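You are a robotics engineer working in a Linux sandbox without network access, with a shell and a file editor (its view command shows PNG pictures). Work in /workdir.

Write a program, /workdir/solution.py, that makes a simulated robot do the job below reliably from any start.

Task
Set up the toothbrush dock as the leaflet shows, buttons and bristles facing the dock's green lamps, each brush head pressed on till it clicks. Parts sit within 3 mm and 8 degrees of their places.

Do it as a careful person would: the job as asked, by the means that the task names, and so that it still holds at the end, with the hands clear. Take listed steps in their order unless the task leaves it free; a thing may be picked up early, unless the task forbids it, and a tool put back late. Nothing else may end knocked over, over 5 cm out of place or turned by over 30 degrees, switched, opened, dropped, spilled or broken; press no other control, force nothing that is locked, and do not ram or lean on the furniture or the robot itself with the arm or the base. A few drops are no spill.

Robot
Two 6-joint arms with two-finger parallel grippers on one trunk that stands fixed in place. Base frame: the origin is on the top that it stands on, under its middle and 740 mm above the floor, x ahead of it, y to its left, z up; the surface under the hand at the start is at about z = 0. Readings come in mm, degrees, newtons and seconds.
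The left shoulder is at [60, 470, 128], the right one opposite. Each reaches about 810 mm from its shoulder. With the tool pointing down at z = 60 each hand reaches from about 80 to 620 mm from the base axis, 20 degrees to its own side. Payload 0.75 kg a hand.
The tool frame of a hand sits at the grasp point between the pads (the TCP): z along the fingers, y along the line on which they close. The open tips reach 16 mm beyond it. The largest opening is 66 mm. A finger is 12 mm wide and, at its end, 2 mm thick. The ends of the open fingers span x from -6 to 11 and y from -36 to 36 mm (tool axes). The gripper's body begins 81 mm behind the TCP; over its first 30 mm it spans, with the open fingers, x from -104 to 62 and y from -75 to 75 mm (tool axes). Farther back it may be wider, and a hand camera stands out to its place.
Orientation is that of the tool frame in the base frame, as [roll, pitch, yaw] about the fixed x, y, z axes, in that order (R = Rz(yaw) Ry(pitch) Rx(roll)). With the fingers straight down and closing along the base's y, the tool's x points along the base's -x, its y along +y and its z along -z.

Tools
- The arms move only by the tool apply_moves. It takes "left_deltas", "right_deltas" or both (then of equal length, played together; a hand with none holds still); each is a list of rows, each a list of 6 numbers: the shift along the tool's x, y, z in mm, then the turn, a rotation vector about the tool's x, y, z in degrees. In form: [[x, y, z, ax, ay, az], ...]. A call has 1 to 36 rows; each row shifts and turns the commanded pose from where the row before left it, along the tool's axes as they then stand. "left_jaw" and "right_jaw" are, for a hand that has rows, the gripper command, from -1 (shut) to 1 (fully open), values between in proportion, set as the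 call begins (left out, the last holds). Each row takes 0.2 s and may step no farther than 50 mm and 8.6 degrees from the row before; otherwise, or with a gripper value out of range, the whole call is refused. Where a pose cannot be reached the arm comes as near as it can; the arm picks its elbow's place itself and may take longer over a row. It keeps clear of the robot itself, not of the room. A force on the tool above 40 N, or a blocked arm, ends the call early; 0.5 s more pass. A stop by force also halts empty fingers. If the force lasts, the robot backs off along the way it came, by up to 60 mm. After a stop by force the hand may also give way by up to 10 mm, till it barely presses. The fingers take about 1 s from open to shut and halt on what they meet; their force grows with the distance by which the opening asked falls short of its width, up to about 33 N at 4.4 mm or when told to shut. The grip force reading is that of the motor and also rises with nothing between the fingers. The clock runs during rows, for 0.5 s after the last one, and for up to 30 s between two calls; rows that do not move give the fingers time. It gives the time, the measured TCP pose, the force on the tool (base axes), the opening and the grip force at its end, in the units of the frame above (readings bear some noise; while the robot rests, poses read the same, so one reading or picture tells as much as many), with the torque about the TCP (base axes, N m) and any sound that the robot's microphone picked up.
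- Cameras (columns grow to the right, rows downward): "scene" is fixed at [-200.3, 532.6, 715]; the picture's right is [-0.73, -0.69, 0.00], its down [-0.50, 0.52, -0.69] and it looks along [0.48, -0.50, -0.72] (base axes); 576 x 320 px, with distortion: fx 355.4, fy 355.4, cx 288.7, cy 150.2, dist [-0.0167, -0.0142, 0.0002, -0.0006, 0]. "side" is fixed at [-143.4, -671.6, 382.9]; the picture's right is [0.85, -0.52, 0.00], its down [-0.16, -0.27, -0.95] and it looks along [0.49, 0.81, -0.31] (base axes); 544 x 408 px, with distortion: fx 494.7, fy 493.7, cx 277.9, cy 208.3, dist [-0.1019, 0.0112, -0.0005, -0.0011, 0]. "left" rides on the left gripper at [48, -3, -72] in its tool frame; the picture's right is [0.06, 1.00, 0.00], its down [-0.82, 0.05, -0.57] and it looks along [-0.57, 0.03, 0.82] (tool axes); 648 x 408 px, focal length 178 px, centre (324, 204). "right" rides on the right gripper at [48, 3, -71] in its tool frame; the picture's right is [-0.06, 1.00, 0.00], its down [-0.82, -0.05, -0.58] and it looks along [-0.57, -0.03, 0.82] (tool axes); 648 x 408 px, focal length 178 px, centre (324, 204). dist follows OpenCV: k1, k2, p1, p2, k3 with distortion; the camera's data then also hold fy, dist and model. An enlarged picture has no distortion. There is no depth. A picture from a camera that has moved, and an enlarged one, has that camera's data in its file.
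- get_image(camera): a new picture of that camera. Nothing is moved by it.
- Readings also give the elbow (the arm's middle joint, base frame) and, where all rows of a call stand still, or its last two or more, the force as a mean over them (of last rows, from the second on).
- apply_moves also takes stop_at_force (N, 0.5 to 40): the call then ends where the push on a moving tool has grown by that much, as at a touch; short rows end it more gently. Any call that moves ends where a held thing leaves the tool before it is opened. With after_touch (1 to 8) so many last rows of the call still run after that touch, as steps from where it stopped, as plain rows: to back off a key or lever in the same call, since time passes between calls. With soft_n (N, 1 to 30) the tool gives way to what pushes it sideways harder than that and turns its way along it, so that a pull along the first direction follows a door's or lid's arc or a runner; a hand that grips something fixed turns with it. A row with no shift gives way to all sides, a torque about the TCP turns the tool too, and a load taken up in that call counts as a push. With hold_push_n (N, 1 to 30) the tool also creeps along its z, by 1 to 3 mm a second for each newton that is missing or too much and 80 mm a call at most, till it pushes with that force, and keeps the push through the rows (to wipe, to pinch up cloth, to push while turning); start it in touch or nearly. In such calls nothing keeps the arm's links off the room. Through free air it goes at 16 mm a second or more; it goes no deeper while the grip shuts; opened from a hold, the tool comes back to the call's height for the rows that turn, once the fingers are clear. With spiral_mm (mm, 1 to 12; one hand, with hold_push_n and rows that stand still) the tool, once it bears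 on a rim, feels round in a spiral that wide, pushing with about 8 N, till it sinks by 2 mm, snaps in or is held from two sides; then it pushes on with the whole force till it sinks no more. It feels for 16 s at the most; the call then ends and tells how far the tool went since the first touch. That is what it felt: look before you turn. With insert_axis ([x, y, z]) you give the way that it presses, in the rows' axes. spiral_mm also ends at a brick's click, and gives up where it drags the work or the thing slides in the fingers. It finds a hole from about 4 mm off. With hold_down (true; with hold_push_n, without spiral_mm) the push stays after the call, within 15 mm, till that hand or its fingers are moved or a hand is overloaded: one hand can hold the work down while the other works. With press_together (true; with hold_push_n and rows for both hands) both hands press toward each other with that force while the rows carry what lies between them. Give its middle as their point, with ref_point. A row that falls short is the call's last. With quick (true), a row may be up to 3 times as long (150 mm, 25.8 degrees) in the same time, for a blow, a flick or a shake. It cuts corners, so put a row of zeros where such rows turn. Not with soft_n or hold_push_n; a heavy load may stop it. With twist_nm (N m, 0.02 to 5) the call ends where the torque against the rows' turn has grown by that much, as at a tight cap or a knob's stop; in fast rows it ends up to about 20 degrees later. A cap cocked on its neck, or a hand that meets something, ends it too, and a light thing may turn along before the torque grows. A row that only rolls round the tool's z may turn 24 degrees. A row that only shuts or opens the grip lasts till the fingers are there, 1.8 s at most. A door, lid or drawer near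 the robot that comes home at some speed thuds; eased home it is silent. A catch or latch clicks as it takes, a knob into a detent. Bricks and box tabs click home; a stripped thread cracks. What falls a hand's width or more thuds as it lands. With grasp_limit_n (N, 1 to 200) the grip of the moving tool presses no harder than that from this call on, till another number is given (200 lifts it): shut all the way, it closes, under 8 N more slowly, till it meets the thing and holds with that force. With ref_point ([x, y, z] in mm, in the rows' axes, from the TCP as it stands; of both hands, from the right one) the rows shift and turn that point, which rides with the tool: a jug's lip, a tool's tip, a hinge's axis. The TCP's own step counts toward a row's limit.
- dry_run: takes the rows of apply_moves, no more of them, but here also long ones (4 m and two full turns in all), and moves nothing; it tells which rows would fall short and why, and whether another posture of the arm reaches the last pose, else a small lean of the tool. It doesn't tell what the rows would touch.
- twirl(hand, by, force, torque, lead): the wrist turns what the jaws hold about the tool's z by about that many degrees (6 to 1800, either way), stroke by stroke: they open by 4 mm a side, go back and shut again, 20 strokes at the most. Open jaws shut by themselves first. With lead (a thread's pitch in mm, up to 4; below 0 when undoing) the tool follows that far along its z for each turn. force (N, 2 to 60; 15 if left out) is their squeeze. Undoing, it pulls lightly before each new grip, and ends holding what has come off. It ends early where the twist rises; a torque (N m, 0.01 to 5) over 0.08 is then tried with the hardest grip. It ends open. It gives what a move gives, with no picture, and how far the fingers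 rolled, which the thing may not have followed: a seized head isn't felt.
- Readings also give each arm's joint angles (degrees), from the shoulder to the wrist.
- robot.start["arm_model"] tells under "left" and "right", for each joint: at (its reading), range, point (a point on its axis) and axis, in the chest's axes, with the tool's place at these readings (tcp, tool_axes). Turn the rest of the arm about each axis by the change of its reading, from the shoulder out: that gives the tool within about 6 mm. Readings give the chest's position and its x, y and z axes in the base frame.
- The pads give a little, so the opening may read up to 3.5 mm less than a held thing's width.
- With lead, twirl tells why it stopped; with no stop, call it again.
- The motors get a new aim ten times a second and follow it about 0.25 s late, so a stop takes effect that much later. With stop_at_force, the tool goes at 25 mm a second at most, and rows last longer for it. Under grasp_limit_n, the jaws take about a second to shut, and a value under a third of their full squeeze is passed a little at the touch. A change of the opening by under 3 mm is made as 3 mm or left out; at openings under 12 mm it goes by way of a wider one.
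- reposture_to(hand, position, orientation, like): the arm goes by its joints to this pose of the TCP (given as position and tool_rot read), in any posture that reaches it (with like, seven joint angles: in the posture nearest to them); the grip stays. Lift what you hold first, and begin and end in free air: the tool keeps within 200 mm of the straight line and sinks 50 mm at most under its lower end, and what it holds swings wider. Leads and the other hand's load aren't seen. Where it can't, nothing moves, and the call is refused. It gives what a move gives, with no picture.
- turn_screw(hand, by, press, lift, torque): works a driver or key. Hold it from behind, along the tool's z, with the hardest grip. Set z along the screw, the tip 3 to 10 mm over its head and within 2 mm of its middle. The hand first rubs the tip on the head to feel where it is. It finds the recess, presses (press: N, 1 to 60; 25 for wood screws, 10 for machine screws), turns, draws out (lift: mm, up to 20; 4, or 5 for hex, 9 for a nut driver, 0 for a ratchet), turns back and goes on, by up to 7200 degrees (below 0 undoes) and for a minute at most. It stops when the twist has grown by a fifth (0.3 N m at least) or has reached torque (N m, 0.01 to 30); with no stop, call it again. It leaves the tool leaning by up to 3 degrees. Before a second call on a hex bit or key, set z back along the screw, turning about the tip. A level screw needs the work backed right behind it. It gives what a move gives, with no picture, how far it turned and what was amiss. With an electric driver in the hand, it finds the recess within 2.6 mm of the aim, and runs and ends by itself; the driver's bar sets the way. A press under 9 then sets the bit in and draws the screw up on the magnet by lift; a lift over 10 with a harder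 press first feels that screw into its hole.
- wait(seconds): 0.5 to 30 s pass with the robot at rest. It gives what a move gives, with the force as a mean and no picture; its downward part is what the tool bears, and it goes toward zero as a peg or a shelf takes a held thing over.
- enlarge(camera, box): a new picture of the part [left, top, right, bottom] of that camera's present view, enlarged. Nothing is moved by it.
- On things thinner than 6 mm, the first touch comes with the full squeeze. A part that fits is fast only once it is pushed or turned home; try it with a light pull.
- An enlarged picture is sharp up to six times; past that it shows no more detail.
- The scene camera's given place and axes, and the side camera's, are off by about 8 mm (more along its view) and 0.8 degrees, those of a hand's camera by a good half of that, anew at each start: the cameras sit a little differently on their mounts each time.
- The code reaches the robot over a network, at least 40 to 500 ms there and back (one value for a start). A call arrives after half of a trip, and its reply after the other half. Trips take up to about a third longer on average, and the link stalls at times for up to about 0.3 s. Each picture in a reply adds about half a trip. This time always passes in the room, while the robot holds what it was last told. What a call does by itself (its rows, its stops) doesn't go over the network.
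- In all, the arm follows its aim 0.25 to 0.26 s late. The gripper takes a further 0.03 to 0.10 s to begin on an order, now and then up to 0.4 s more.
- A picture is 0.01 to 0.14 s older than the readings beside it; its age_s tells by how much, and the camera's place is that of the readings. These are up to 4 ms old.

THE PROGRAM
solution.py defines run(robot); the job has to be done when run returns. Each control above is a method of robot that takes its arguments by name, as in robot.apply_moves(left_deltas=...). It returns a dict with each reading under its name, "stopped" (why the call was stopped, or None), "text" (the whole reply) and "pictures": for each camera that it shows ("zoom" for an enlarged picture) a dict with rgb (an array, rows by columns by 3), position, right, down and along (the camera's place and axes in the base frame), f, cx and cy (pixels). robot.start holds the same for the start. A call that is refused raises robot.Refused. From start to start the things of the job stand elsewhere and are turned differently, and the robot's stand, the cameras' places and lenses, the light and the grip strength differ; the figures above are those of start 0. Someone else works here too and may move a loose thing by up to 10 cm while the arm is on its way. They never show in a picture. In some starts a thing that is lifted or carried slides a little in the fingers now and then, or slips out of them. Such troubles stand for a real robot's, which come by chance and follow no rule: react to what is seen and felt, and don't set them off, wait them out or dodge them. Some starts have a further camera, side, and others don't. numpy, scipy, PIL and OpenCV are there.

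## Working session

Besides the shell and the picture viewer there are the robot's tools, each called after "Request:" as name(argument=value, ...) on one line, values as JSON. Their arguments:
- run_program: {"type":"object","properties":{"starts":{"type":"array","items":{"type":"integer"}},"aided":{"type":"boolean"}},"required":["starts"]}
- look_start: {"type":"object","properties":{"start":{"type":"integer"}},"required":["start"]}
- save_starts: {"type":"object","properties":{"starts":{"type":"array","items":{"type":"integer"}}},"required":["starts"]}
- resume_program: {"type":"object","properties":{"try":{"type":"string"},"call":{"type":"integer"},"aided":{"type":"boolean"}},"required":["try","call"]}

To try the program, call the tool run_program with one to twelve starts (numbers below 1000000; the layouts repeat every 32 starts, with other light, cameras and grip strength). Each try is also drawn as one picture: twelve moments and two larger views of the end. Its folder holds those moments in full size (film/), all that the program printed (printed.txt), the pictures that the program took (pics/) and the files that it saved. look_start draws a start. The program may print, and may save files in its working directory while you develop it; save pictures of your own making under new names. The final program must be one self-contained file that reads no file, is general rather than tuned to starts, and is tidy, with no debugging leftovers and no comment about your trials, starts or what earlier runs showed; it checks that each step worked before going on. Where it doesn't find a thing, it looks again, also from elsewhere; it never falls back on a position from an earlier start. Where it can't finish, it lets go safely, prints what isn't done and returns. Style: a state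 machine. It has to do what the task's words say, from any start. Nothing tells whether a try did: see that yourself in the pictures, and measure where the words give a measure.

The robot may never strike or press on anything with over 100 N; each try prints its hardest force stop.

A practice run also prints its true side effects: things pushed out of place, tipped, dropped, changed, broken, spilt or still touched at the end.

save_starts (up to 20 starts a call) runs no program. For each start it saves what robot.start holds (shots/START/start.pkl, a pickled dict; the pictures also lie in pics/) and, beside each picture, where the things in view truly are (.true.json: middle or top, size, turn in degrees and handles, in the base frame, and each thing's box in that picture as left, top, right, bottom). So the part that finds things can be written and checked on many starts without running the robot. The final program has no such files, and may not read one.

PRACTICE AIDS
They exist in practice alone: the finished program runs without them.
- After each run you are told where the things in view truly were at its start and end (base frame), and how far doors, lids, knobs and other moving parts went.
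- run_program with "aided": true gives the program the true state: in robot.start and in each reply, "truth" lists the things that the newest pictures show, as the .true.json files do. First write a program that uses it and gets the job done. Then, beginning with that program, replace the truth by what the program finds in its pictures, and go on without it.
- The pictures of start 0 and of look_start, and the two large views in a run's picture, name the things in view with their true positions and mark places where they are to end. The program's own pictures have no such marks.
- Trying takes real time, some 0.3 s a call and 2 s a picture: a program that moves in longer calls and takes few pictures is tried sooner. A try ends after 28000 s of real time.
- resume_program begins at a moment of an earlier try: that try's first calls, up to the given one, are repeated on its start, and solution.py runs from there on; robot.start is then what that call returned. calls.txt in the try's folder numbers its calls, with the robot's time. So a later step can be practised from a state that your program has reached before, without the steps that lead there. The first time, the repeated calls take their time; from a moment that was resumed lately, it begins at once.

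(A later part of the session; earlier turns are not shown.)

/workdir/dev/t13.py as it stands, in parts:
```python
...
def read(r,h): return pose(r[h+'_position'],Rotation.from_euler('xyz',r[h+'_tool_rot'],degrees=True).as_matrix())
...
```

Request:
run_program(starts=[1020,1021,1022,1023,1024,1025,1026,1027,1028,1029,1030,1031])

```text
start 1020: the program ran to its end; ended at 963 s after 568 calls; force stops 0; side effects: none; picture: runs/050_start1020/film.png
truly, at the start (base frame, mm): toothbrush dock middle [272.0, 106.0, 21.0], turned 66.0 degrees; drip tray middle [296.0, 397.0, 8.0], turned 47.0 degrees; pink toothbrush handle middle [492.0, 178.0, 93.0], turned -66.0 degrees; yellow name ring middle [486.0, -82.0, 5.0], turned -111.0 degrees; black toothbrush handle middle [470.0, 306.0, 93.0], turned -102.0 degrees; green name ring middle [433.0, 108.0, 5.0], turned 173.0 degrees; teal toothbrush handle middle [481.0, 242.0, 93.0], turned -72.0 degrees; orange name ring middle [103.0, -61.0, 5.0], turned 123.0 degrees; brush head middle [298.0, -106.0, 50.0], turned -77.0 degrees; brush head middle [310.0, -160.0, 50.0], turned -77.0 degrees; brush head middle [323.0, -213.0, 50.0], turned -77.0 degrees; handle block middle [481.0, 242.0, 12.0], turned -80.0 degrees; peg board middle [312.0, -159.0, 14.0], turned -77.0 degrees; leaflet middle [660.0, 37.0, 133.0], turned -87.0 degrees
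truly, at the end (base frame, mm): toothbrush dock middle [272.0, 106.0, 21.0], turned 66.0 degrees; drip tray middle [268.0, 108.0, 32.0], turned 67.0 degrees; pink toothbrush handle middle [244.0, 53.0, 116.0], turned 66.0 degrees; yellow name ring middle [243.0, 53.0, 173.0], turned -124.0 degrees; black toothbrush handle middle [267.0, 108.0, 116.0], turned 67.0 degrees; green name ring middle [267.0, 108.0, 173.0], turned 149.0 degrees; teal toothbrush handle middle [292.0, 163.0, 116.0], turned 67.0 degrees; orange name ring middle [291.0, 164.0, 173.0], turned -104.0 degrees; brush head middle [245.0, 52.0, 215.0], turned 66.0 degrees; brush head middle [293.0, 163.0, 215.0], turned 66.0 degrees; brush head middle [269.0, 108.0, 215.0], turned 68.0 degrees; peg board middle [312.0, -161.0, 14.0], turned -77.0 degrees; handle block middle [479.0, 243.0, 12.0], turned -80.0 degrees
The dock is set up.

start 1021: the program ran to its end; ended at 883 s after 626 calls; force stops 0; side effects: none; picture: runs/050_start1021/film.png
truly, at the start (base frame, mm): toothbrush dock middle [342.0, 126.0, 21.0], turned -65.0 degrees; drip tray middle [152.0, 44.0, 8.0], turned 126.0 degrees; pink toothbrush handle middle [248.0, 364.0, 93.0], turned -104.0 degrees; yellow name ring middle [397.0, -150.0, 5.0], turned 53.0 degrees; black toothbrush handle middle [309.0, 479.0, 93.0], turned -140.0 degrees; green name ring middle [316.0, -37.0, 5.0], turned -114.0 degrees; teal toothbrush handle middle [278.0, 421.0, 93.0], turned -110.0 degrees; orange name ring middle [150.0, -179.0, 5.0], turned -131.0 degrees; brush head middle [267.0, -133.0, 50.0], turned -81.0 degrees; brush head middle [275.0, -188.0, 50.0], turned -81.0 degrees; brush head middle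 [284.0, -242.0, 50.0], turned -81.0 degrees; handle block middle [278.0, 421.0, 12.0], turned -118.0 degrees; peg board middle [277.0, -188.0, 14.0], turned -81.0 degrees
truly, at the end (base frame, mm): toothbrush dock middle [342.0, 126.0, 21.0], turned -65.0 degrees; drip tray middle [347.0, 127.0, 32.0], turned 115.0 degrees; pink toothbrush handle middle [321.0, 182.0, 116.0], turned -65.0 degrees; yellow name ring middle [321.0, 181.0, 173.0], turned 111.0 degrees; black toothbrush handle middle [346.0, 128.0, 116.0], turned -64.0 degrees; green name ring middle [347.0, 128.0, 173.0], turned -108.0 degrees; teal toothbrush handle middle [372.0, 74.0, 116.0], turned -65.0 degrees; orange name ring middle [372.0, 74.0, 173.0], turned -76.0 degrees; brush head middle [370.0, 73.0, 215.0], turned -65.0 degrees; brush head middle [345.0, 127.0, 215.0], turned -63.0 degrees; brush head middle [319.0, 181.0, 215.0], turned -68.0 degrees; handle block middle [277.0, 422.0, 12.0], turned -118.0 degrees; peg board middle [274.0, -188.0, 14.0], turned -82.0 degrees
The dock is set up.

start 1022: the program ran to its end; ended at 767 s after 503 calls; force stops 0; side effects: none; picture: runs/050_start1022/film.png
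truly, at the start (base frame, mm): toothbrush dock middle [180.0, 195.0, 21.0], turned -63.0 degrees; drip tray middle [225.0, 448.0, 8.0], turned 79.0 degrees; pink toothbrush handle middle [502.0, 272.0, 93.0], turned -65.0 degrees; yellow name ring middle [315.0, -86.0, 5.0], turned 97.0 degrees; black toothbrush handle middle [476.0, 399.0, 93.0], turned -101.0 degrees; green name ring middle [248.0, -25.0, 5.0], turned -117.0 degrees; teal toothbrush handle middle [489.0, 336.0, 93.0], turned -71.0 degrees; orange name ring middle [589.0, -155.0, 5.0], turned -179.0 degrees; brush head middle [476.0, -33.0, 50.0], turned -115.0 degrees; brush head middle [452.0, -83.0, 50.0], turned -115.0 degrees; brush head middle [429.0, -133.0, 50.0], turned -115.0 degrees; handle block middle [489.0, 336.0, 12.0], turned -79.0 degrees; leaflet middle [653.0, 132.0, 133.0], turned -91.0 degrees
truly, at the end (base frame, mm): toothbrush dock middle [180.0, 195.0, 21.0], turned -63.0 degrees; drip tray middle [186.0, 197.0, 32.0], turned -63.0 degrees; pink toothbrush handle middle [157.0, 250.0, 116.0], turned -61.0 degrees; yellow name ring middle [157.0, 251.0, 173.0], turned -55.0 degrees; black toothbrush handle middle [184.0, 197.0, 116.0], turned -62.0 degrees; green name ring middle [184.0, 197.0, 173.0], turned -120.0 degrees; teal toothbrush handle middle [213.0, 144.0, 116.0], turned -62.0 degrees; orange name ring middle [213.0, 144.0, 173.0], turned -80.0 degrees; brush head middle [211.0, 143.0, 215.0], turned -63.0 degrees; brush head middle [155.0, 249.0, 215.0], turned -62.0 degrees; brush head middle [183.0, 197.0, 215.0], turned -63.0 degrees; handle block middle [489.0, 336.0, 12.0], turned -78.0 degrees
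The dock is set up.

start 1023: the program ran to its end; ended at 831 s after 483 calls; force stops 0; side effects: none; picture: runs/050_start1023/film.png
truly, at the start (base frame, mm): toothbrush dock middle [342.0, 122.0, 21.0], turned 93.0 degrees; drip tray middle [183.0, 251.0, 8.0], turned 75.0 degrees; pink toothbrush handle middle [342.0, 294.0, 93.0], turned -103.0 degrees; yellow name ring middle [449.0, 140.0, 5.0], turned 163.0 degrees; black toothbrush handle middle [401.0, 410.0, 93.0], turned -139.0 degrees; green name ring middle [132.0, 130.0, 5.0], turned -18.0 degrees; teal toothbrush handle middle [371.0, 352.0, 93.0], turned -109.0 degrees; orange name ring middle [464.0, -161.0, 5.0], turned -124.0 degrees; brush head middle [269.0, -36.0, 50.0], turned -62.0 degrees; brush head middle [294.0, -84.0, 50.0], turned -62.0 degrees; brush head middle [320.0, -133.0, 50.0], turned -62.0 degrees; peg board middle [296.0, -83.0, 14.0], turned -62.0 degrees; handle block middle [371.0, 352.0, 12.0], turned -117.0 degrees; leaflet middle [606.0, 153.0, 133.0], turned -94.0 degrees
truly, at the end (base frame, mm): toothbrush dock middle [342.0, 122.0, 21.0], turned 93.0 degrees; drip tray middle [337.0, 121.0, 32.0], turned 93.0 degrees; pink toothbrush handle middle [340.0, 61.0, 116.0], turned 93.0 degrees; yellow name ring middle [341.0, 61.0, 173.0], turned 125.0 degrees; black toothbrush handle middle [337.0, 122.0, 116.0], turned 93.0 degrees; green name ring middle [337.0, 122.0, 173.0], turned 54.0 degrees; teal toothbrush handle middle [334.0, 181.0, 116.0], turned 94.0 degrees; orange name ring middle [334.0, 181.0, 173.0], turned -101.0 degrees; brush head middle [336.0, 181.0, 215.0], turned 94.0 degrees; brush head middle [342.0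, 62.0, 215.0], turned 94.0 degrees; brush head middle [339.0, 122.0, 215.0], turned 91.0 degrees; handle block middle [369.0, 353.0, 12.0], turned -117.0 degrees
The dock is set up.

start 1024: the program ran to its end; ended at 863 s after 522 calls; force stops 0; side effects: none; picture: runs/050_start1024/film.png
truly, at the start (base frame, mm): toothbrush dock middle [295.0, 64.0, 21.0], turned -103.0 degrees; drip tray middle [89.0, 240.0, 8.0], turned 147.0 degrees; pink toothbrush handle middle [293.0, 256.0, 93.0], turned -81.0 degrees; yellow name ring middle [64.0, -146.0, 5.0], turned 52.0 degrees; black toothbrush handle middle [305.0, 385.0, 93.0], turned -117.0 degrees; green name ring middle [212.0, -292.0, 5.0], turned 86.0 degrees; teal toothbrush handle middle [299.0, 321.0, 93.0], turned -87.0 degrees; orange name ring middle [105.0, -26.0, 5.0], turned -150.0 degrees; brush head middle [309.0, -103.0, 50.0], turned -120.0 degrees; brush head middle [282.0, -151.0, 50.0], turned -120.0 degrees; brush head middle [255.0, -199.0, 50.0], turned -120.0 degrees; peg board middle [284.0, -152.0, 14.0], turned -120.0 degrees; handle block middle [299.0, 321.0, 12.0], turned -95.0 degrees; leaflet middle [530.0, -45.0, 133.0], turned -76.0 degrees
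truly, at the end (base frame, mm): toothbrush dock middle [295.0, 64.0, 21.0], turned -103.0 degrees; drip tray middle [300.0, 62.0, 32.0], turned -103.0 degrees; pink toothbrush handle middle [314.0, 122.0, 116.0], turned -103.0 degrees; yellow name ring middle [314.0, 122.0, 173.0], turned -51.0 degrees; black toothbrush handle middle [300.0, 63.0, 116.0], turned -102.0 degrees; green name ring middle [300.0, 63.0, 173.0], turned -37.0 degrees; teal toothbrush handle middle [286.0, 4.0, 116.0], turned -103.0 degrees; orange name ring middle [286.0, 4.0, 173.0], turned -104.0 degrees; brush head middle [298.0, 63.0, 215.0], turned -102.0 degrees; brush head middle [285.0, 4.0, 215.0], turned -103.0 degrees; brush head middle [312.0, 122.0, 215.0], turned -103.0 degrees; handle block middle [298.0, 321.0, 12.0], turned -95.0 degrees; peg board middle [281.0, -155.0, 14.0], turned -120.0 degrees
The dock is set up.

start 1025: the program ran to its end; ended at 1044 s after 599 calls; force stops 0; side effects: none; picture: runs/050_start1025/film.png
truly, at the start (base frame, mm): toothbrush dock middle [246.0, 70.0, 21.0], turned 93.0 degrees; drip tray middle [56.0, 225.0, 8.0], turned 126.0 degrees; pink toothbrush handle middle [371.0, 323.0, 93.0], turned -91.0 degrees; yellow name ring middle [61.0, 54.0, 5.0], turned -63.0 degrees; black toothbrush handle middle [406.0, 449.0, 93.0], turned -127.0 degrees; green name ring middle [223.0, -79.0, 5.0], turned -164.0 degrees; teal toothbrush handle middle [389.0, 386.0, 93.0], turned -97.0 degrees; orange name ring middle [272.0, -251.0, 5.0], turned -157.0 degrees; brush head middle [277.0, -78.0, 50.0], turned -90.0 degrees; brush head middle [278.0, -133.0, 50.0], turned -90.0 degrees; brush head middle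 [278.0, -188.0, 50.0], turned -90.0 degrees; handle block middle [389.0, 386.0, 12.0], turned -105.0 degrees; leaflet middle [503.0, 17.0, 133.0], turned -97.0 degrees; peg board middle [279.0, -133.0, 14.0], turned -90.0 degrees
truly, at the end (base frame, mm): toothbrush dock middle [246.0, 69.0, 21.0], turned 93.0 degrees; drip tray middle [240.0, 69.0, 32.0], turned 93.0 degrees; pink toothbrush handle middle [244.0, 9.0, 116.0], turned 94.0 degrees; yellow name ring middle [244.0, 9.0, 173.0], turned -7.0 degrees; black toothbrush handle middle [241.0, 69.0, 116.0], turned 94.0 degrees; green name ring middle [240.0, 69.0, 173.0], turned 158.0 degrees; teal toothbrush handle middle [237.0, 129.0, 116.0], turned 88.0 degrees; orange name ring middle [237.0, 130.0, 173.0], turned 162.0 degrees; brush head middle [246.0, 9.0, 215.0], turned 95.0 degrees; brush head middle [239.0, 129.0, 215.0], turned 96.0 degrees; brush head middle [243.0, 69.0, 215.0], turned 93.0 degrees; handle block middle [386.0, 386.0, 12.0], turned -105.0 degrees; peg board middle [276.0, -139.0, 14.0], turned -90.0 degrees
The dock is set up.

start 1026: the program ran to its end; ended at 720 s after 477 calls; force stops 0; side effects: none; picture: runs/050_start1026/film.png
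truly, at the start (base frame, mm): toothbrush dock middle [154.0, 142.0, 21.0], turned 177.0 degrees; drip tray middle [391.0, 349.0, 8.0], turned -89.0 degrees; pink toothbrush handle middle [171.0, 267.0, 93.0], turned -115.0 degrees; yellow name ring middle [212.0, 6.0, 5.0], turned -156.0 degrees; black toothbrush handle middle [253.0, 368.0, 93.0], turned -151.0 degrees; green name ring middle [115.0, -51.0, 5.0], turned 19.0 degrees; teal toothbrush handle middle [212.0, 318.0, 93.0], turned -121.0 degrees; orange name ring middle [116.0, 56.0, 5.0], turned -103.0 degrees; brush head middle [350.0, -147.0, 50.0], turned -130.0 degrees; brush head middle [315.0, -189.0, 50.0], turned -130.0 degrees; brush head middle [279.0, -232.0, 50.0], turned -130.0 degrees; handle block middle [212.0, 318.0, 12.0], turned -129.0 degrees; peg board middle [316.0, -191.0, 14.0], turned -130.0 degrees
truly, at the end (base frame, mm): toothbrush dock middle [154.0, 142.0, 21.0], turned 177.0 degrees; drip tray middle [155.0, 137.0, 32.0], turned -3.0 degrees; pink toothbrush handle middle [214.0, 134.0, 116.0], turned 176.0 degrees; yellow name ring middle [214.0, 134.0, 173.0], turned -168.0 degrees; black toothbrush handle middle [154.0, 137.0, 116.0], turned 178.0 degrees; green name ring middle [154.0, 137.0, 173.0], turned -23.0 degrees; teal toothbrush handle middle [94.0, 140.0, 116.0], turned 177.0 degrees; orange name ring middle [94.0, 140.0, 173.0], turned -65.0 degrees; brush head middle [214.0, 136.0, 215.0], turned 178.0 degrees; brush head middle [94.0, 142.0, 215.0], turned 176.0 degrees; brush head middle [154.0, 139.0, 215.0], turned 178.0 degrees; handle block middle [211.0, 319.0, 12.0], turned -129.0 degrees; peg board middle [312.0, -196.0, 14.0], turned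 -130.0 degrees
The dock is set up.

start 1027: the program ran to its end; ended at 1120 s after 593 calls; force stops 0; side effects: none; picture: runs/050_start1027/film.png
truly, at the start (base frame, mm): toothbrush dock middle [181.0, 71.0, 21.0], turned 14.0 degrees; drip tray middle [11.0, 271.0, 8.0], turned -168.0 degrees; pink toothbrush handle middle [208.0, 278.0, 93.0], turned -97.0 degrees; yellow name ring middle [-144.0, -42.0, 5.0], turned 60.0 degrees; black toothbrush handle middle [254.0, 400.0, 93.0], turned -133.0 degrees; green name ring middle [-80.0, 76.0, 5.0], turned 158.0 degrees; teal toothbrush handle middle [231.0, 339.0, 93.0], turned -103.0 degrees; orange name ring middle [1.0, -159.0, 5.0], turned 128.0 degrees; brush head middle [193.0, -136.0, 50.0], turned -90.0 degrees; brush head middle [193.0, -191.0, 50.0], turned -90.0 degrees; brush head middle [193.0, -246.0, 50.0], turned -90.0 degrees; handle block middle [231.0, 339.0, 12.0], turned -111.0 degrees; leaflet middle [414.0, 57.0, 133.0], turned -90.0 degrees; peg board middle [195.0, -191.0, 14.0], turned -90.0 degrees
truly, at the end (base frame, mm): toothbrush dock middle [181.0, 71.0, 21.0], turned 14.0 degrees; drip tray middle [180.0, 76.0, 32.0], turned -166.0 degrees; pink toothbrush handle middle [122.0, 62.0, 116.0], turned 14.0 degrees; yellow name ring middle [-144.0, -42.0, 5.0], turned 60.0 degrees; black toothbrush handle middle [181.0, 76.0, 116.0], turned 15.0 degrees; green name ring middle [-80.0, 76.0, 5.0], turned 158.0 degrees; teal toothbrush handle middle [238.0, 91.0, 116.0], turned 15.0 degrees; orange name ring middle [238.0, 92.0, 173.0], turned 65.0 degrees; brush head middle [192.0, -137.0, 50.0], turned -90.0 degrees; brush head middle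 [239.0, 90.0, 215.0], turned 15.0 degrees; brush head middle [193.0, -247.0, 50.0], turned -90.0 degrees; handle block middle [229.0, 340.0, 12.0], turned -110.0 degrees; peg board middle [194.0, -192.0, 14.0], turned -90.0 degrees
Not in place: green ring, yellow ring, brush head 1, brush head 2

start 1028: the program ran to its end; ended at 823 s after 519 calls; force stops 0; side effects: none; picture: runs/050_start1028/film.png
truly, at the start (base frame, mm): toothbrush dock middle [324.0, 74.0, 21.0], turned 155.0 degrees; drip tray middle [100.0, 141.0, 8.0], turned -46.0 degrees; pink toothbrush handle middle [237.0, 296.0, 93.0], turned -97.0 degrees; yellow name ring middle [160.0, -152.0, 5.0], turned -171.0 degrees; black toothbrush handle middle [283.0, 418.0, 93.0], turned -133.0 degrees; green name ring middle [208.0, -225.0, 5.0], turned 75.0 degrees; teal toothbrush handle middle [260.0, 357.0, 93.0], turned -103.0 degrees; orange name ring middle [195.0, -38.0, 5.0], turned 86.0 degrees; brush head middle [339.0, -143.0, 50.0], turned -119.0 degrees; brush head middle [312.0, -190.0, 50.0], turned -119.0 degrees; brush head middle [285.0, -238.0, 50.0], turned -119.0 degrees; peg board middle [314.0, -191.0, 14.0], turned -119.0 degrees; handle block middle [260.0, 357.0, 12.0], turned -111.0 degrees; leaflet middle [560.0, 96.0, 133.0], turned -91.0 degrees
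truly, at the end (base frame, mm): toothbrush dock middle [324.0, 74.0, 21.0], turned 155.0 degrees; drip tray middle [323.0, 69.0, 32.0], turned 155.0 degrees; pink toothbrush handle middle [377.0, 44.0, 116.0], turned 155.0 degrees; yellow name ring middle [376.0, 45.0, 173.0], turned 14.0 degrees; black toothbrush handle middle [323.0, 69.0, 116.0], turned 157.0 degrees; green name ring middle [323.0, 69.0, 173.0], turned -136.0 degrees; teal toothbrush handle middle [268.0, 95.0, 116.0], turned 156.0 degrees; orange name ring middle [268.0, 95.0, 173.0], turned 43.0 degrees; brush head middle [269.0, 97.0, 215.0], turned 156.0 degrees; brush head middle [323.0, 71.0, 215.0], turned 158.0 degrees; brush head middle [377.0, 46.0, 215.0], turned 155.0 degrees; handle block middle [257.0, 359.0, 12.0], turned -111.0 degrees; peg board middle [311.0, -194.0, 14.0], turned -119.0 degrees
The dock is set up.

start 1029: the program ran to its end; ended at 759 s after 485 calls; force stops 0; side effects: none; picture: runs/050_start1029/film.png
truly, at the start (base frame, mm): toothbrush dock middle [269.0, 96.0, 21.0], turned 66.0 degrees; drip tray middle [210.0, 330.0, 8.0], turned 138.0 degrees; pink toothbrush handle middle [465.0, 313.0, 93.0], turned -79.0 degrees; yellow name ring middle [293.0, -273.0, 5.0], turned -176.0 degrees; black toothbrush handle middle [472.0, 442.0, 93.0], turned -115.0 degrees; green name ring middle [442.0, -247.0, 5.0], turned -142.0 degrees; teal toothbrush handle middle [468.0, 377.0, 93.0], turned -85.0 degrees; orange name ring middle [366.0, -46.0, 5.0], turned -106.0 degrees; brush head middle [429.0, -27.0, 50.0], turned -83.0 degrees; brush head middle [435.0, -81.0, 50.0], turned -83.0 degrees; brush head middle [442.0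, -136.0, 50.0], turned -83.0 degrees; peg board middle [437.0, -81.0, 14.0], turned -83.0 degrees; leaflet middle [632.0, 13.0, 133.0], turned -98.0 degrees
truly, at the end (base frame, mm): toothbrush dock middle [269.0, 96.0, 21.0], turned 66.0 degrees; drip tray middle [264.0, 97.0, 32.0], turned 66.0 degrees; pink toothbrush handle middle [240.0, 43.0, 116.0], turned 65.0 degrees; yellow name ring middle [240.0, 42.0, 173.0], turned 130.0 degrees; black toothbrush handle middle [264.0, 98.0, 116.0], turned 66.0 degrees; green name ring middle [264.0, 98.0, 173.0], turned 165.0 degrees; teal toothbrush handle middle [289.0, 152.0, 116.0], turned 66.0 degrees; orange name ring middle [289.0, 152.0, 173.0], turned -100.0 degrees; brush head middle [241.0, 42.0, 215.0], turned 65.0 degrees; brush head middle [291.0, 152.0, 215.0], turned 67.0 degrees; brush head middle [266.0, 97.0, 215.0], turned 65.0 degrees; handle block middle [466.0, 378.0, 12.0], turned -93.0 degrees
The dock is set up.

start 1030: the program ran to its end; ended at 991 s after 527 calls; force stops 0; side effects: none; picture: runs/050_start1030/film.png
truly, at the start (base frame, mm): toothbrush dock middle [256.0, 4.0, 21.0], turned 16.0 degrees; drip tray middle [249.0, 272.0, 8.0], turned -95.0 degrees; pink toothbrush handle middle [512.0, 92.0, 93.0], turned -65.0 degrees; yellow name ring middle [159.0, -168.0, 5.0], turned -117.0 degrees; black toothbrush handle middle [487.0, 220.0, 93.0], turned -101.0 degrees; green name ring middle [178.0, -230.0, 5.0], turned 160.0 degrees; teal toothbrush handle middle [500.0, 156.0, 93.0], turned -71.0 degrees; orange name ring middle [283.0, -123.0, 5.0], turned 34.0 degrees; brush head middle [433.0, -105.0, 50.0], turned -59.0 degrees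; brush head middle [461.0, -152.0, 50.0], turned -59.0 degrees; brush head middle [489.0, -199.0, 50.0], turned -59.0 degrees; peg board middle [463.0, -151.0, 14.0], turned -59.0 degrees; handle block middle [500.0, 156.0, 12.0], turned -79.0 degrees; leaflet middle [675.0, 14.0, 133.0], turned -92.0 degrees
truly, at the end (base frame, mm): toothbrush dock middle [256.0, 4.0, 21.0], turned 16.0 degrees; drip tray middle [254.0, 9.0, 32.0], turned -164.0 degrees; pink toothbrush handle middle [197.0, -8.0, 116.0], turned 15.0 degrees; yellow name ring middle [197.0, -8.0, 173.0], turned 173.0 degrees; black toothbrush handle middle [254.0, 8.0, 116.0], turned 17.0 degrees; green name ring middle [254.0, 8.0, 173.0], turned -94.0 degrees; teal toothbrush handle middle [312.0, 25.0, 116.0], turned 17.0 degrees; orange name ring middle [312.0, 25.0, 173.0], turned -40.0 degrees; brush head middle [255.0, 6.0, 215.0], turned 16.0 degrees; brush head middle [197.0, -10.0, 215.0], turned 15.0 degrees; brush head middle [313.0, 23.0, 215.0], turned 17.0 degrees
The dock is set up.

start 1031: the program ran to its end; ended at 955 s after 609 calls; force stops 0; side effects: none; picture: runs/050_start1031/film.png
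truly, at the start (base frame, mm): toothbrush dock middle [389.0, 145.0, 21.0], turned 44.0 degrees; drip tray middle [157.0, 138.0, 8.0], turned 138.0 degrees; pink toothbrush handle middle [405.0, 358.0, 93.0], turned -65.0 degrees; yellow name ring middle [300.0, 14.0, 5.0], turned 113.0 degrees; black toothbrush handle middle [381.0, 485.0, 93.0], turned -101.0 degrees; green name ring middle [414.0, -297.0, 5.0], turned 58.0 degrees; teal toothbrush handle middle [393.0, 421.0, 93.0], turned -71.0 degrees; orange name ring middle [490.0, -231.0, 5.0], turned -38.0 degrees; brush head middle [330.0, -83.0, 50.0], turned -85.0 degrees; brush head middle [335.0, -137.0, 50.0], turned -85.0 degrees; brush head middle [339.0, -192.0, 50.0], turned -85.0 degrees; handle block middle [393.0, 421.0, 12.0], turned -79.0 degrees; peg board middle [337.0, -137.0, 14.0], turned -85.0 degrees
truly, at the end (base frame, mm): toothbrush dock middle [389.0, 145.0, 21.0], turned 44.0 degrees; drip tray middle [386.0, 148.0, 32.0], turned -136.0 degrees; pink toothbrush handle middle [342.0, 108.0, 116.0], turned 45.0 degrees; yellow name ring middle [342.0, 107.0, 173.0], turned 119.0 degrees; black toothbrush handle middle [385.0, 149.0, 116.0], turned 43.0 degrees; green name ring middle [385.0, 149.0, 173.0], turned 114.0 degrees; teal toothbrush handle middle [429.0, 190.0, 116.0], turned 45.0 degrees; orange name ring middle [429.0, 191.0, 173.0], turned -37.0 degrees; brush head middle [430.0, 189.0, 215.0], turned 46.0 degrees; brush head middle [343.0, 106.0, 215.0], turned 45.0 degrees; brush head middle [386.0, 147.0, 215.0], turned 46.0 degrees; handle block middle [393.0, 421.0, 12.0], turned -79.0 degrees
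The dock is set up.
```

```bash
cd /workdir/runs/050_start1025; cat printed.txt; grep -n -i "heard\|stopped" calls.txt | cut -c1-200 | head -20; sed -n '430,600p' calls.txt | cut -c1-60 | awk '{printf "%s | ", $0} NR%4==0{print ""}' | cut -c1-220 | head -50; cat ../../dev/mo.py
```

```text
The dock is set up.
430 778.4 s apply_moves | 431 780.1 s apply_moves | 432 780.4 s enlarge | 433 783.6 s apply_moves | 
434 786.0 s apply_moves | 435 786.4 s enlarge | 436 793.6 s apply_moves | 437 794.0 s enlarge | 
438 794.7 s enlarge | 439 796.8 s apply_moves | 440 798.4 s apply_moves | 441 800.2 s apply_moves | 
442 802.0 s apply_moves | 443 803.9 s apply_moves | 444 804.3 s enlarge | 445 805.0 s enlarge | 
446 807.3 s apply_moves | 447 809.1 s apply_moves | 448 809.5 s enlarge | 449 810.3 s enlarge | 
450 812.3 s apply_moves | 451 813.6 s apply_moves | 452 815.2 s apply_moves | 453 816.9 s apply_moves | 
454 818.5 s apply_moves | 455 820.1 s apply_moves | 456 820.4 s enlarge | 457 822.5 s apply_moves | 
458 824.2 s apply_moves | 459 825.8 s apply_moves | 460 827.5 s apply_moves | 461 829.1 s apply_moves | 
462 829.4 s enlarge | 463 831.6 s apply_moves | 464 833.2 s apply_moves | 465 834.9 s apply_moves | 
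466 836.1 s apply_moves | 467 838.3 s apply_moves | 468 841.0 s apply_moves | 469 841.3 s enlarge | 
470 841.8 s enlarge | 471 848.4 s apply_moves | 472 848.7 s enlarge | 473 851.2 s apply_moves | 
474 852.8 s apply_moves | 475 854.6 s apply_moves | 476 855.0 s enlarge | 477 857.0 s apply_moves | 
478 858.8 s apply_moves | 479 860.6 s apply_moves | 480 862.5 s apply_moves | 481 862.8 s enlarge | 
482 865.3 s apply_moves | 483 867.1 s apply_moves | 484 867.5 s enlarge | 485 869.9 s apply_moves | 
486 872.3 s apply_moves | 487 872.6 s enlarge | 488 878.6 s apply_moves | 489 878.9 s enlarge | 
490 881.3 s apply_moves | 491 883.0 s apply_moves | 492 884.4 s apply_moves | 493 885.7 s apply_moves | 
494 886.9 s apply_moves | 495 888.2 s apply_moves | 496 890.4 s apply_moves | 497 893.0 s apply_moves | 
498 893.3 s enlarge | 499 898.3 s apply_moves | 500 902.5 s apply_moves | 501 902.9 s enlarge | 
502 905.2 s apply_moves | 503 906.9 s apply_moves | 504 908.6 s apply_moves | 505 910.5 s apply_moves | 
506 912.3 s apply_moves | 507 912.6 s enlarge | 508 914.6 s apply_moves | 509 916.4 s apply_moves | 
510 918.2 s apply_moves | 511 918.5 s enlarge | 512 921.0 s apply_moves | 513 923.5 s apply_moves | 
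514 923.8 s enlarge | 515 929.0 s apply_moves | 516 929.5 s enlarge | 517 930.2 s enlarge | 
518 932.3 s apply_moves | 519 934.0 s apply_moves | 520 934.3 s enlarge | 521 935.0 s enlarge | 
522 937.4 s apply_moves | 523 939.3 s apply_moves | 524 941.1 s apply_moves | 525 942.9 s apply_moves | 
526 943.2 s enlarge | 527 944.3 s enlarge | 528 946.5 s apply_moves | 529 948.4 s apply_moves | 
530 950.2 s apply_moves | 531 952.1 s apply_moves | 532 952.4 s enlarge | 533 953.1 s enlarge | 
534 955.0 s apply_moves | 535 956.3 s apply_moves | 536 957.9 s apply_moves | 537 959.5 s apply_moves | 
538 961.2 s apply_moves | 539 962.8 s apply_moves | 540 963.1 s enlarge | 541 965.5 s apply_moves | 
542 967.1 s apply_moves | 543 968.7 s apply_moves | 544 970.4 s apply_moves | 545 972.0 s apply_moves | 
546 973.6 s apply_moves | 547 974.0 s enlarge | 548 976.3 s apply_moves | 549 978.0 s apply_moves | 
550 979.6 s apply_moves | 551 980.8 s apply_moves | 552 983.0 s apply_moves | 553 985.6 s apply_moves | 
554 986.0 s enlarge | 555 986.5 s enlarge | 556 990.5 s apply_moves | 557 990.8 s enlarge | 
558 992.1 s enlarge | 559 992.7 s enlarge | 560 995.2 s apply_moves | 561 995.5 s enlarge | 
562 996.2 s enlarge | 563 996.6 s enlarge | 564 998.5 s apply_moves | 565 998.9 s enlarge | 
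566 999.5 s enlarge | 567 1000.0 s enlarge | 568 1002.5 s apply_moves | 569 1002.8 s enlarge | 
570 1005.3 s apply_moves | 571 1006.9 s apply_moves | 572 1008.9 s apply_moves | 573 1010.7 s apply_moves | 
574 1011.0 s enlarge | 575 1011.5 s enlarge | 576 1014.0 s apply_moves | 577 1015.8 s apply_moves | 
578 1017.0 s apply_moves | 579 1019.0 s apply_moves | 580 1021.7 s apply_moves | 581 1022.0 s enlarge | 
582 1022.5 s enlarge | 583 1024.8 s apply_moves | 584 1025.1 s enlarge | 585 1025.8 s enlarge | 
586 1026.3 s enlarge | 587 1028.7 s apply_moves | 588 1029.0 s enlarge | 589 1029.6 s enlarge | 
590 1030.3 s enlarge | 591 1033.0 s apply_moves | 592 1033.3 s enlarge | 593 1033.9 s enlarge | 
594 1034.5 s enlarge | 595 1036.7 s apply_moves | 596 1037.0 s enlarge | 597 1037.6 s enlarge | 
598 1038.0 s enlarge | 599 1044.3 s apply_moves | 
import sys,glob,cv2,numpy as np
run=sys.argv[1]; a,b=int(sys.argv[2]),int(sys.argv[3])
fs=sorted(glob.glob(f'/workdir/runs/{run}*/pics/*.png'))
import os
fs=[f for f in fs if a<=int(os.path.basename(f)[:3])<=b]
tiles=[]
for f in fs:
    im=cv2.resize(cv2.imread(f),(400,252)); cv2.putText(im,os.path.basename(f),(4,16),0,0.5,(0,255,255),1); tiles.append(im)
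while len(tiles)%4: tiles.append(np.zeros_like(tiles[0]))
cv2.imwrite('/tmp/a.png',np.vstack([np.hstack(tiles[i:i+4]) for i in range(0,len(tiles),4)])); print(len(fs))
```

```bash
cd /workdir/dev; python3 mo.py 050_start1025 428 490
```

```text
17
```

View /tmp/a.png

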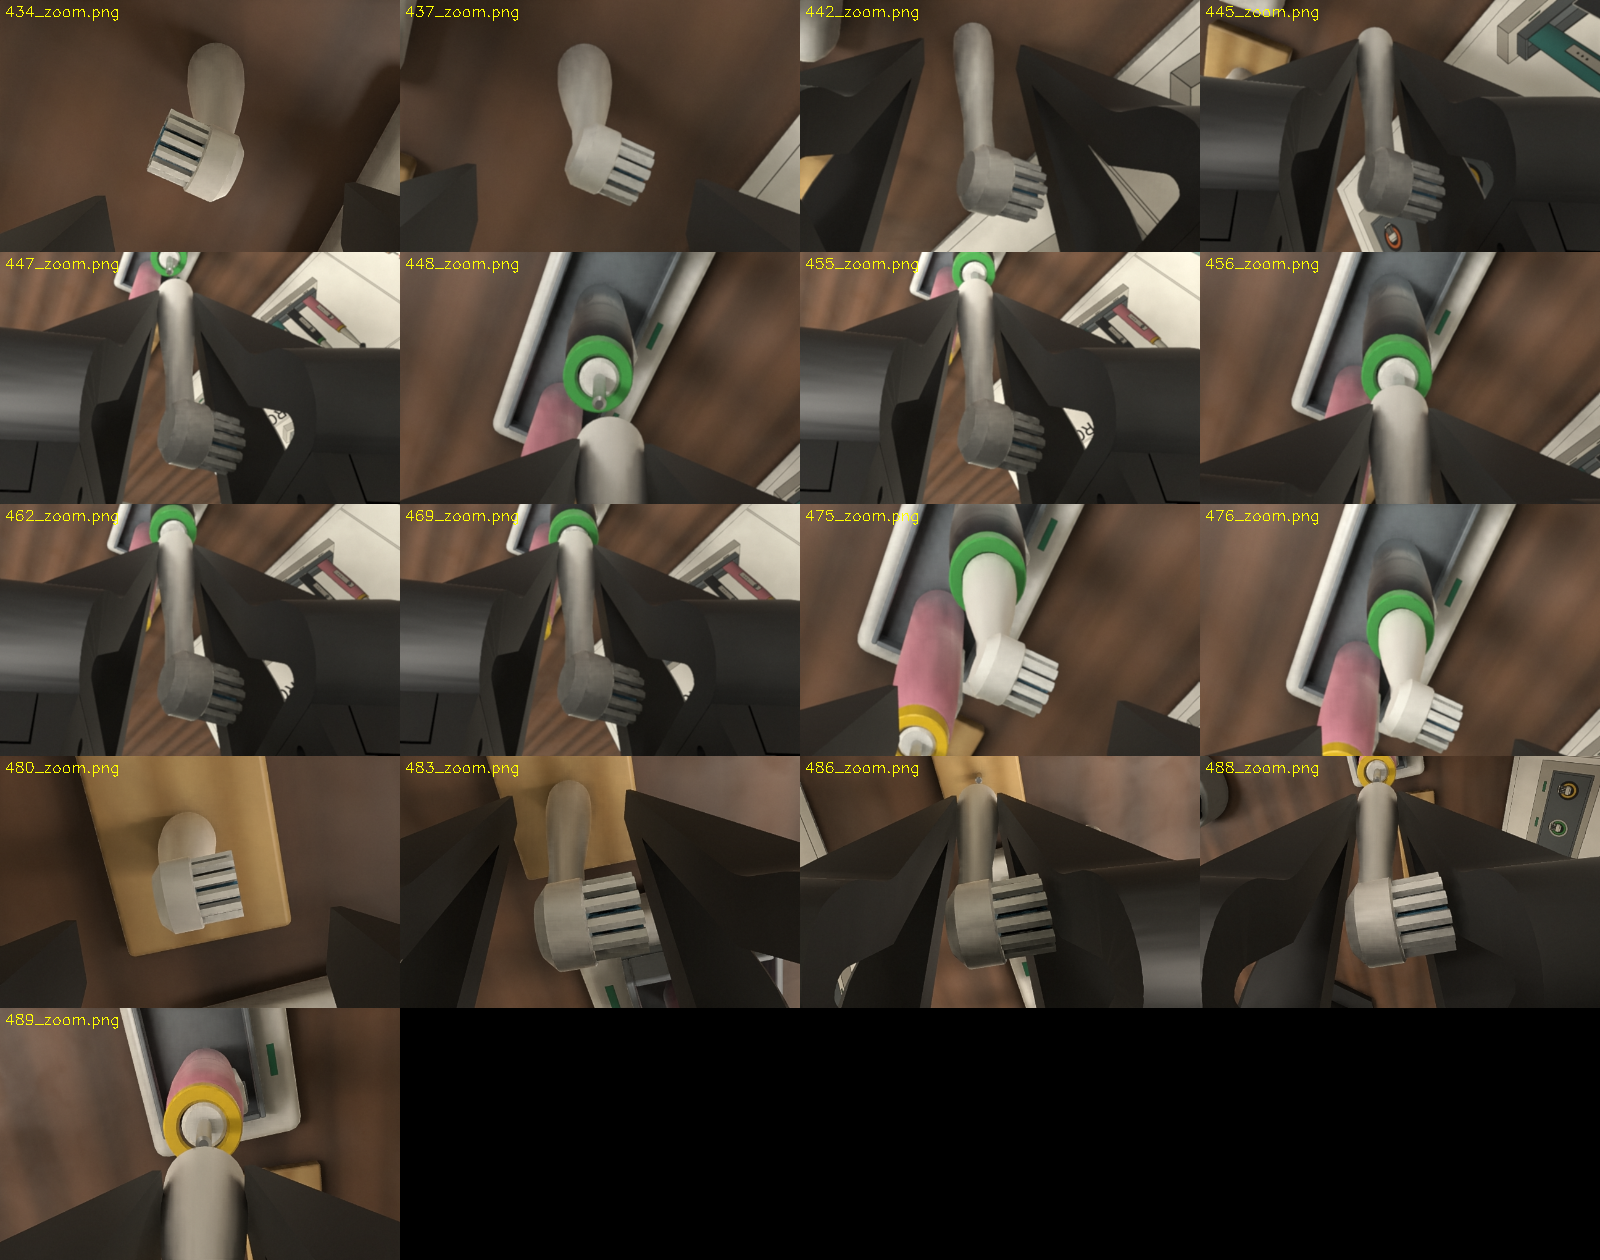

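```bash
cd /workdir/dev; python3 mo.py 050_start1025 518 600; python3 -c "
import cv2
im=cv2.imread('/tmp/a.png'); cv2.imwrite('/tmp/a.png',cv2.resize(im,None,fx=.75,fy=.75,interpolation=cv2.INTER_AREA)); print(im.shape)"
```

```text
22
(1512, 1600, 3)
```

View /tmp/a.png

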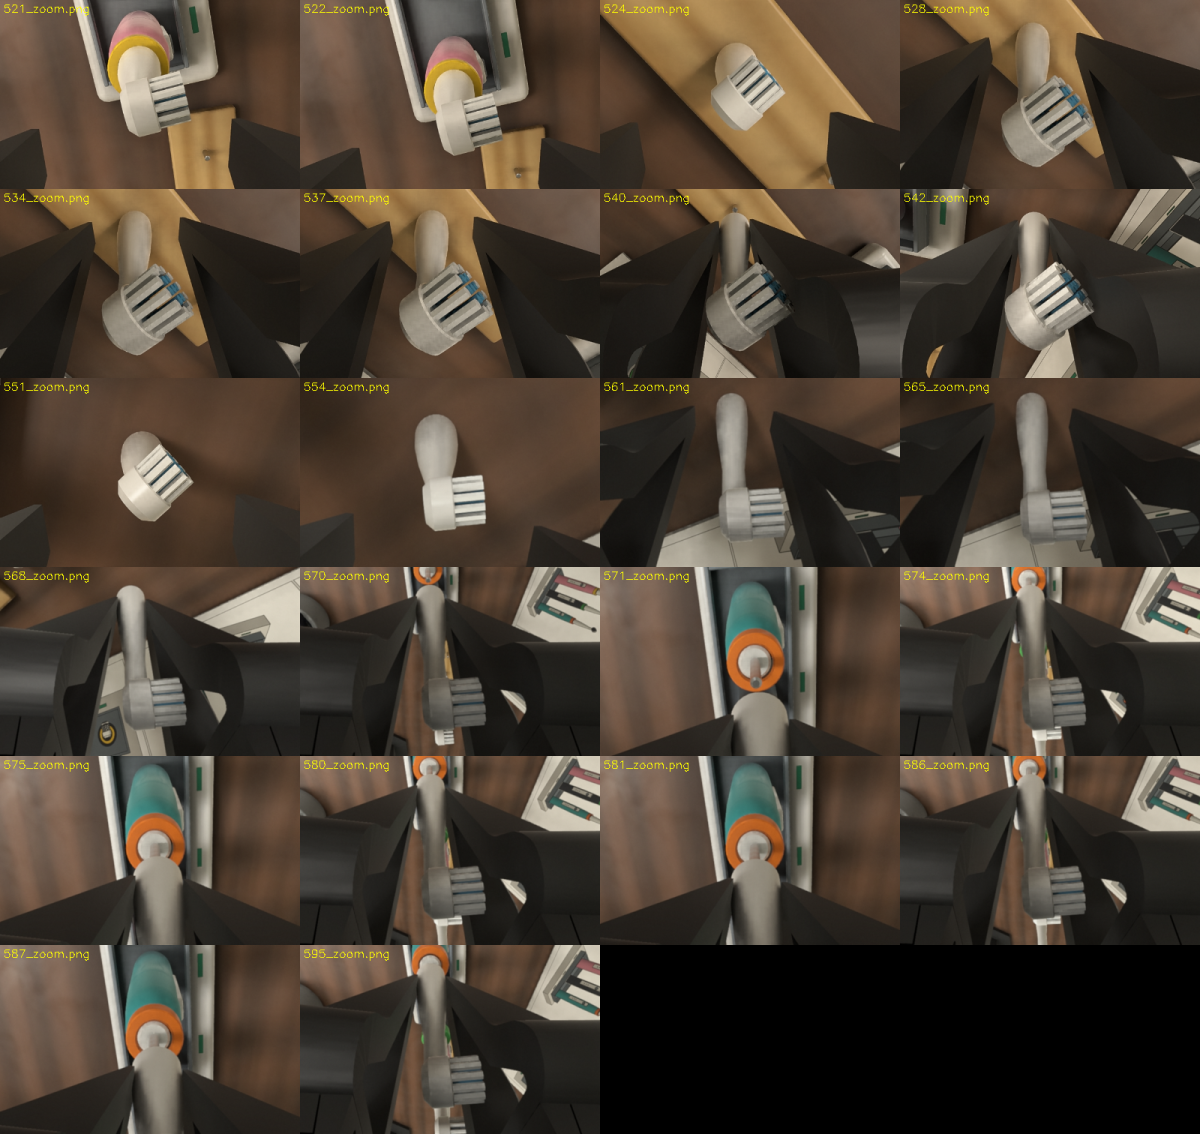

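```bash
cd /workdir/dev; python3 mo.py 050_start1025 595 660; python3 -c "
import cv2
im=cv2.imread('/tmp/a.png'); cv2.imwrite('/tmp/a.png',cv2.resize(im,None,fx=.8,fy=.8,interpolation=cv2.INTER_AREA)); print(im.shape)"
```

```text
30
(2016, 1600, 3)
```

View /tmp/a.png

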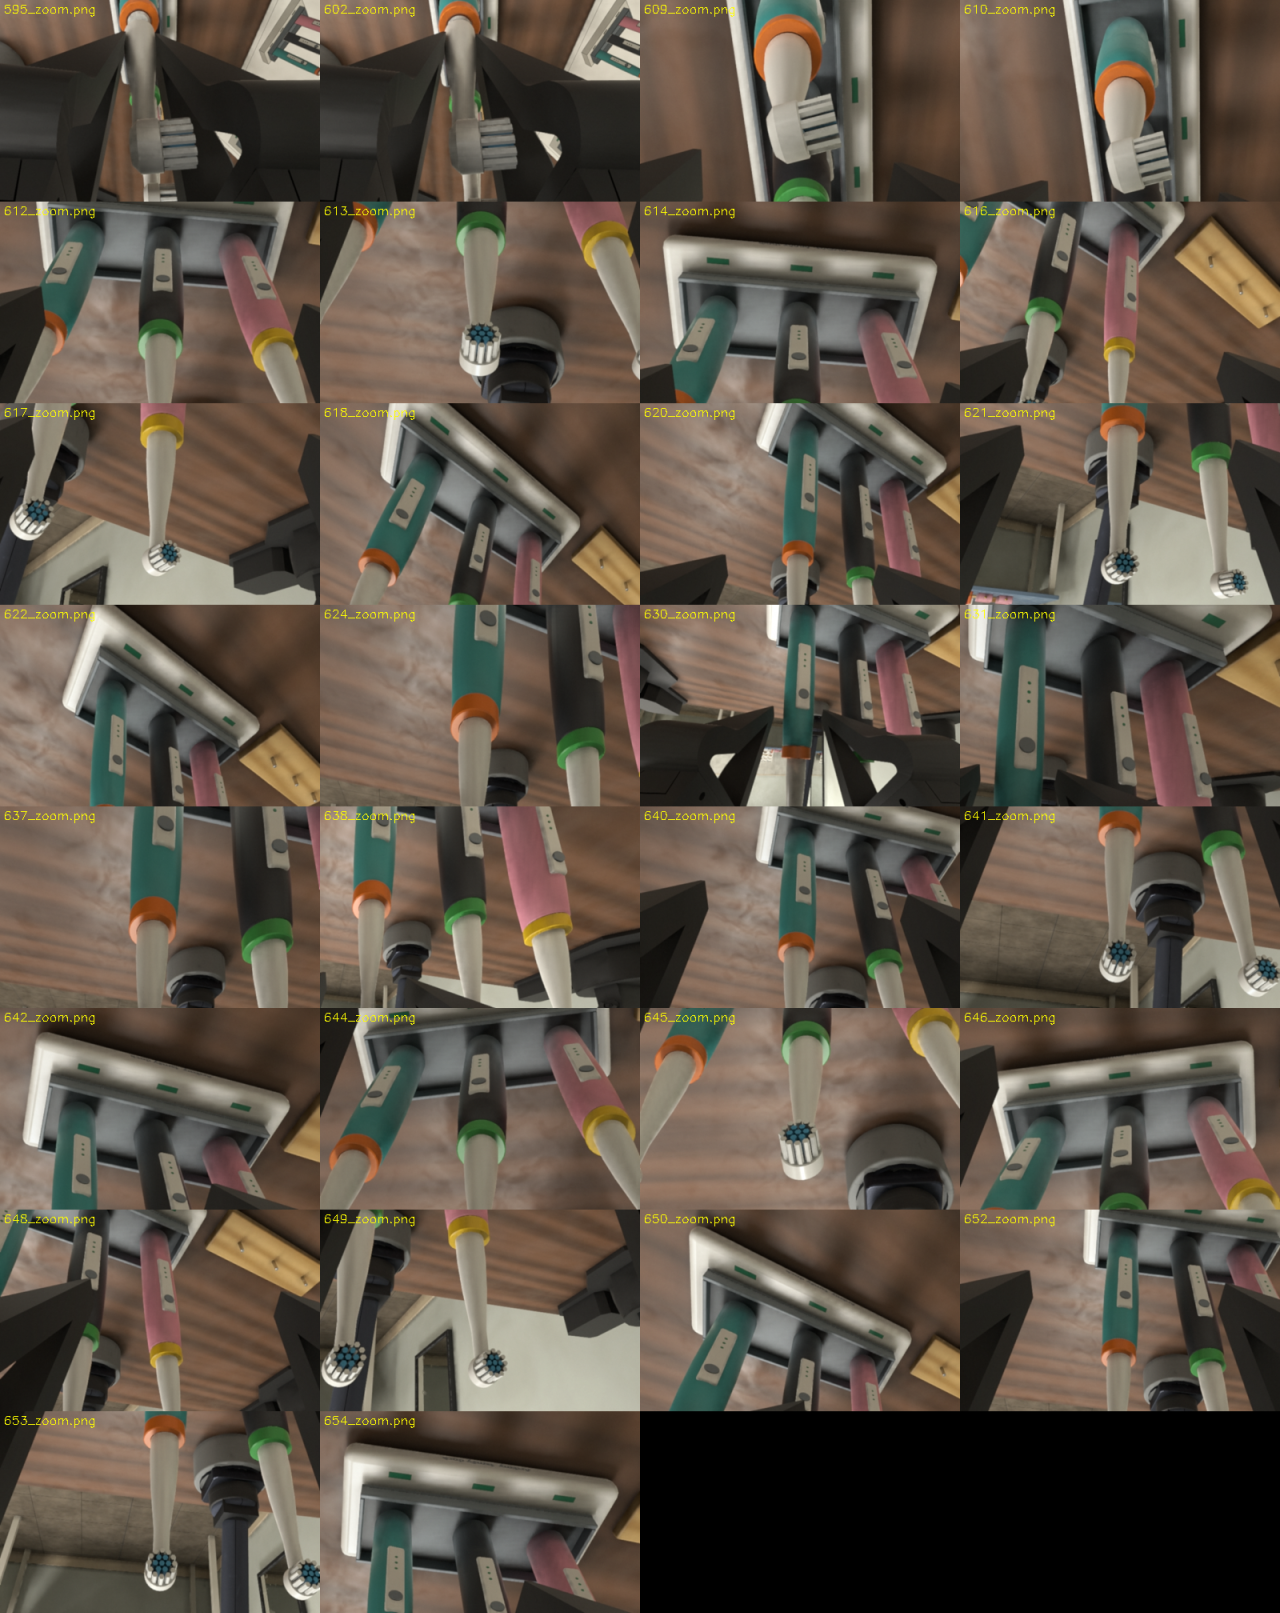

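```bash
cd /workdir/dev; cat > t85.py <<'E'
import glob,re,numpy as np
rows=[]
for f in sorted(glob.glob('/workdir/runs/04[0-38]*/log.txt')):
    L=open(f).read().split('\n'); i=0; plan=None
    for i,l in enumerate(L):
        m=re.search(r'PLAN (.*?) (left|right) cost \S+ lean (\d+)',l)
        if m: plan=m.groups()
        if 'STATE PRESS' in l:
            def yaw(l):
                m=re.search(r'true \[[^\]]*\] (-?\d+)',l); return int(m.group(1)) if m else None
            pre=[yaw(x) for x in L[max(0,i-25):i] if re.search(r'fit \d+ (brush )?head',x)]
            hb=[yaw(x) for x in L[max(0,i-25):i] if re.search(r'fit \d+ \w+ handle',x)]
            j=i; mid=[]; F=0; pads=[]; hs=[]
            while j<len(L) and 'STATE CHECK' not in L[j] and 'RECOVER' not in L[j]:
                if re.search(r'fit \d+ (brush )?head',L[j]): mid.append(yaw(L[j]))
                m=re.search(r'press (\S+) \[([^\]]*)\] \[([^\]]*)\] (\w+) (\S+)',L[j])
                if m: F=float(m.group(1)); hs.append([float(v) for v in m.group(2).split()]); fo=m.group(3)
                j+=1
            post=[yaw(x) for x in L[j:j+8] if re.search(r'fit \d+ (brush )?head',x)]
            ha=[yaw(x) for x in L[j:j+8] if re.search(r'fit \d+ \w+ handle',x)]
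            if pre and post and hs and pre[-1] is not None and post[0] is not None:
                w=lambda a:(a+180)%360-180
                hs=np.array(hs)
                rows.append((w(post[0]-pre[-1]),[w(m-pre[-1]) for m in mid[::2] if m is not None],w(ha[0]-hb[-1]) if ha and hb and None not in(ha[0],hb[-1]) else None,plan[2],F,hs[-1].round(1).tolist(),fo,f.split('/')[3]))
print(len(rows),np.bincount([abs(r[0]) for r in rows]))
for r in sorted(rows,key=lambda r:-abs(r[0]))[:16]: print(*r)
le=np.array([int(r[3]) for r in rows]); d=np.array([abs(r[0]) for r in rows])
for a,b in((0,15),(15,30),(30,60)): k=(le>=a)&(le<b); print(a,b,k.sum(),d[k].mean().round(2))
E
python3 t85.py
```

```text
88 [64 22  1  0  0  0  0  1]
-7 [0, 0] -1 28 15.0 [5.0, -1.1, -0.1, -0.1, -1.2, 0.3] -0.4 -0.8  6.6 041_start64
-2 [-1, 0] -2 10 17.5 [0.1, 0.2, -0.5, -0.1, -0.5, -0.1]  1.4  1.6 15.3 041_start64
1 [1, 1] None 28 15.0 [-0.4, -2.0, 1.3, -0.9, 0.2, 0.1] -1.1  1.2  9.5 040_start79
-1 [0, -1] 0 10 15.0 [-1.7, 0.2, 0.5, 0.2, 0.4, -0.2]  0.5  2.3 10.7 041_start65
-1 [0, 0] -1 20 17.5 [-0.5, -3.1, -0.6, -0.9, 0.4, -0.1] -1.1  0.4  8.9 041_start70
-1 [-1, -1] 1 1 17.5 [-0.2, -0.6, -1.0, -0.1, -0.1, -0.1]  1.  -1.7 15.2 041_start71
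-1 [0] 0 1 7.5 [0.4, -0.2, -1.0, 0.1, 0.0, -0.1]  1.5 -1.1 14.7 041_start72
-1 [0, 1] 1 1 27.5 [-0.0, 0.1, -15.9, -0.2, -0.1, 0.1] -0.2 -0.1 24.  041_start73
-1 [] 0 10 5.0 [0.0, -0.2, -0.8, 0.1, 0.1, -0.0] -0.4  0.7 15.9 043_start74
-1 [0, 0] 0 0 15.0 [-1.5, 0.0, -1.1, -0.1, 0.3, -0.2]  1.2 -2.2 14.6 043_start75
-1 [-1, -1] 0 20 17.5 [-0.6, -0.4, -1.7, -0.1, 0.2, -0.0]  0.6 -0.3 17.4 043_start75
-1 [-2] 0 10 7.5 [-0.2, -0.1, -0.9, 0.0, 0.3, -0.0] -0.4  1.4 17.4 043_start76
-1 [0, -1] 0 10 15.0 [-1.0, 0.3, -1.1, 0.0, 0.2, 0.0]  0.4  1.2 14.9 043_start76
-1 [-1, -1] 0 10 15.0 [-0.4, 0.6, -1.2, 0.3, 0.4, -0.2]  1.8  1.6 16.3 043_start77
1 [0, 0] 0 20 15.0 [-0.1, 0.4, -1.3, 0.3, -0.3, -0.5]  0.7  0.7 17.  043_start77
-1 [-1, -1] 0 0 15.0 [-0.5, 0.3, -0.8, 0.1, 0.5, -0.1]  0.2  1.  17.8 043_start78
0 15 50 0.28
15 30 32 0.44
30 60 6 0.5
```

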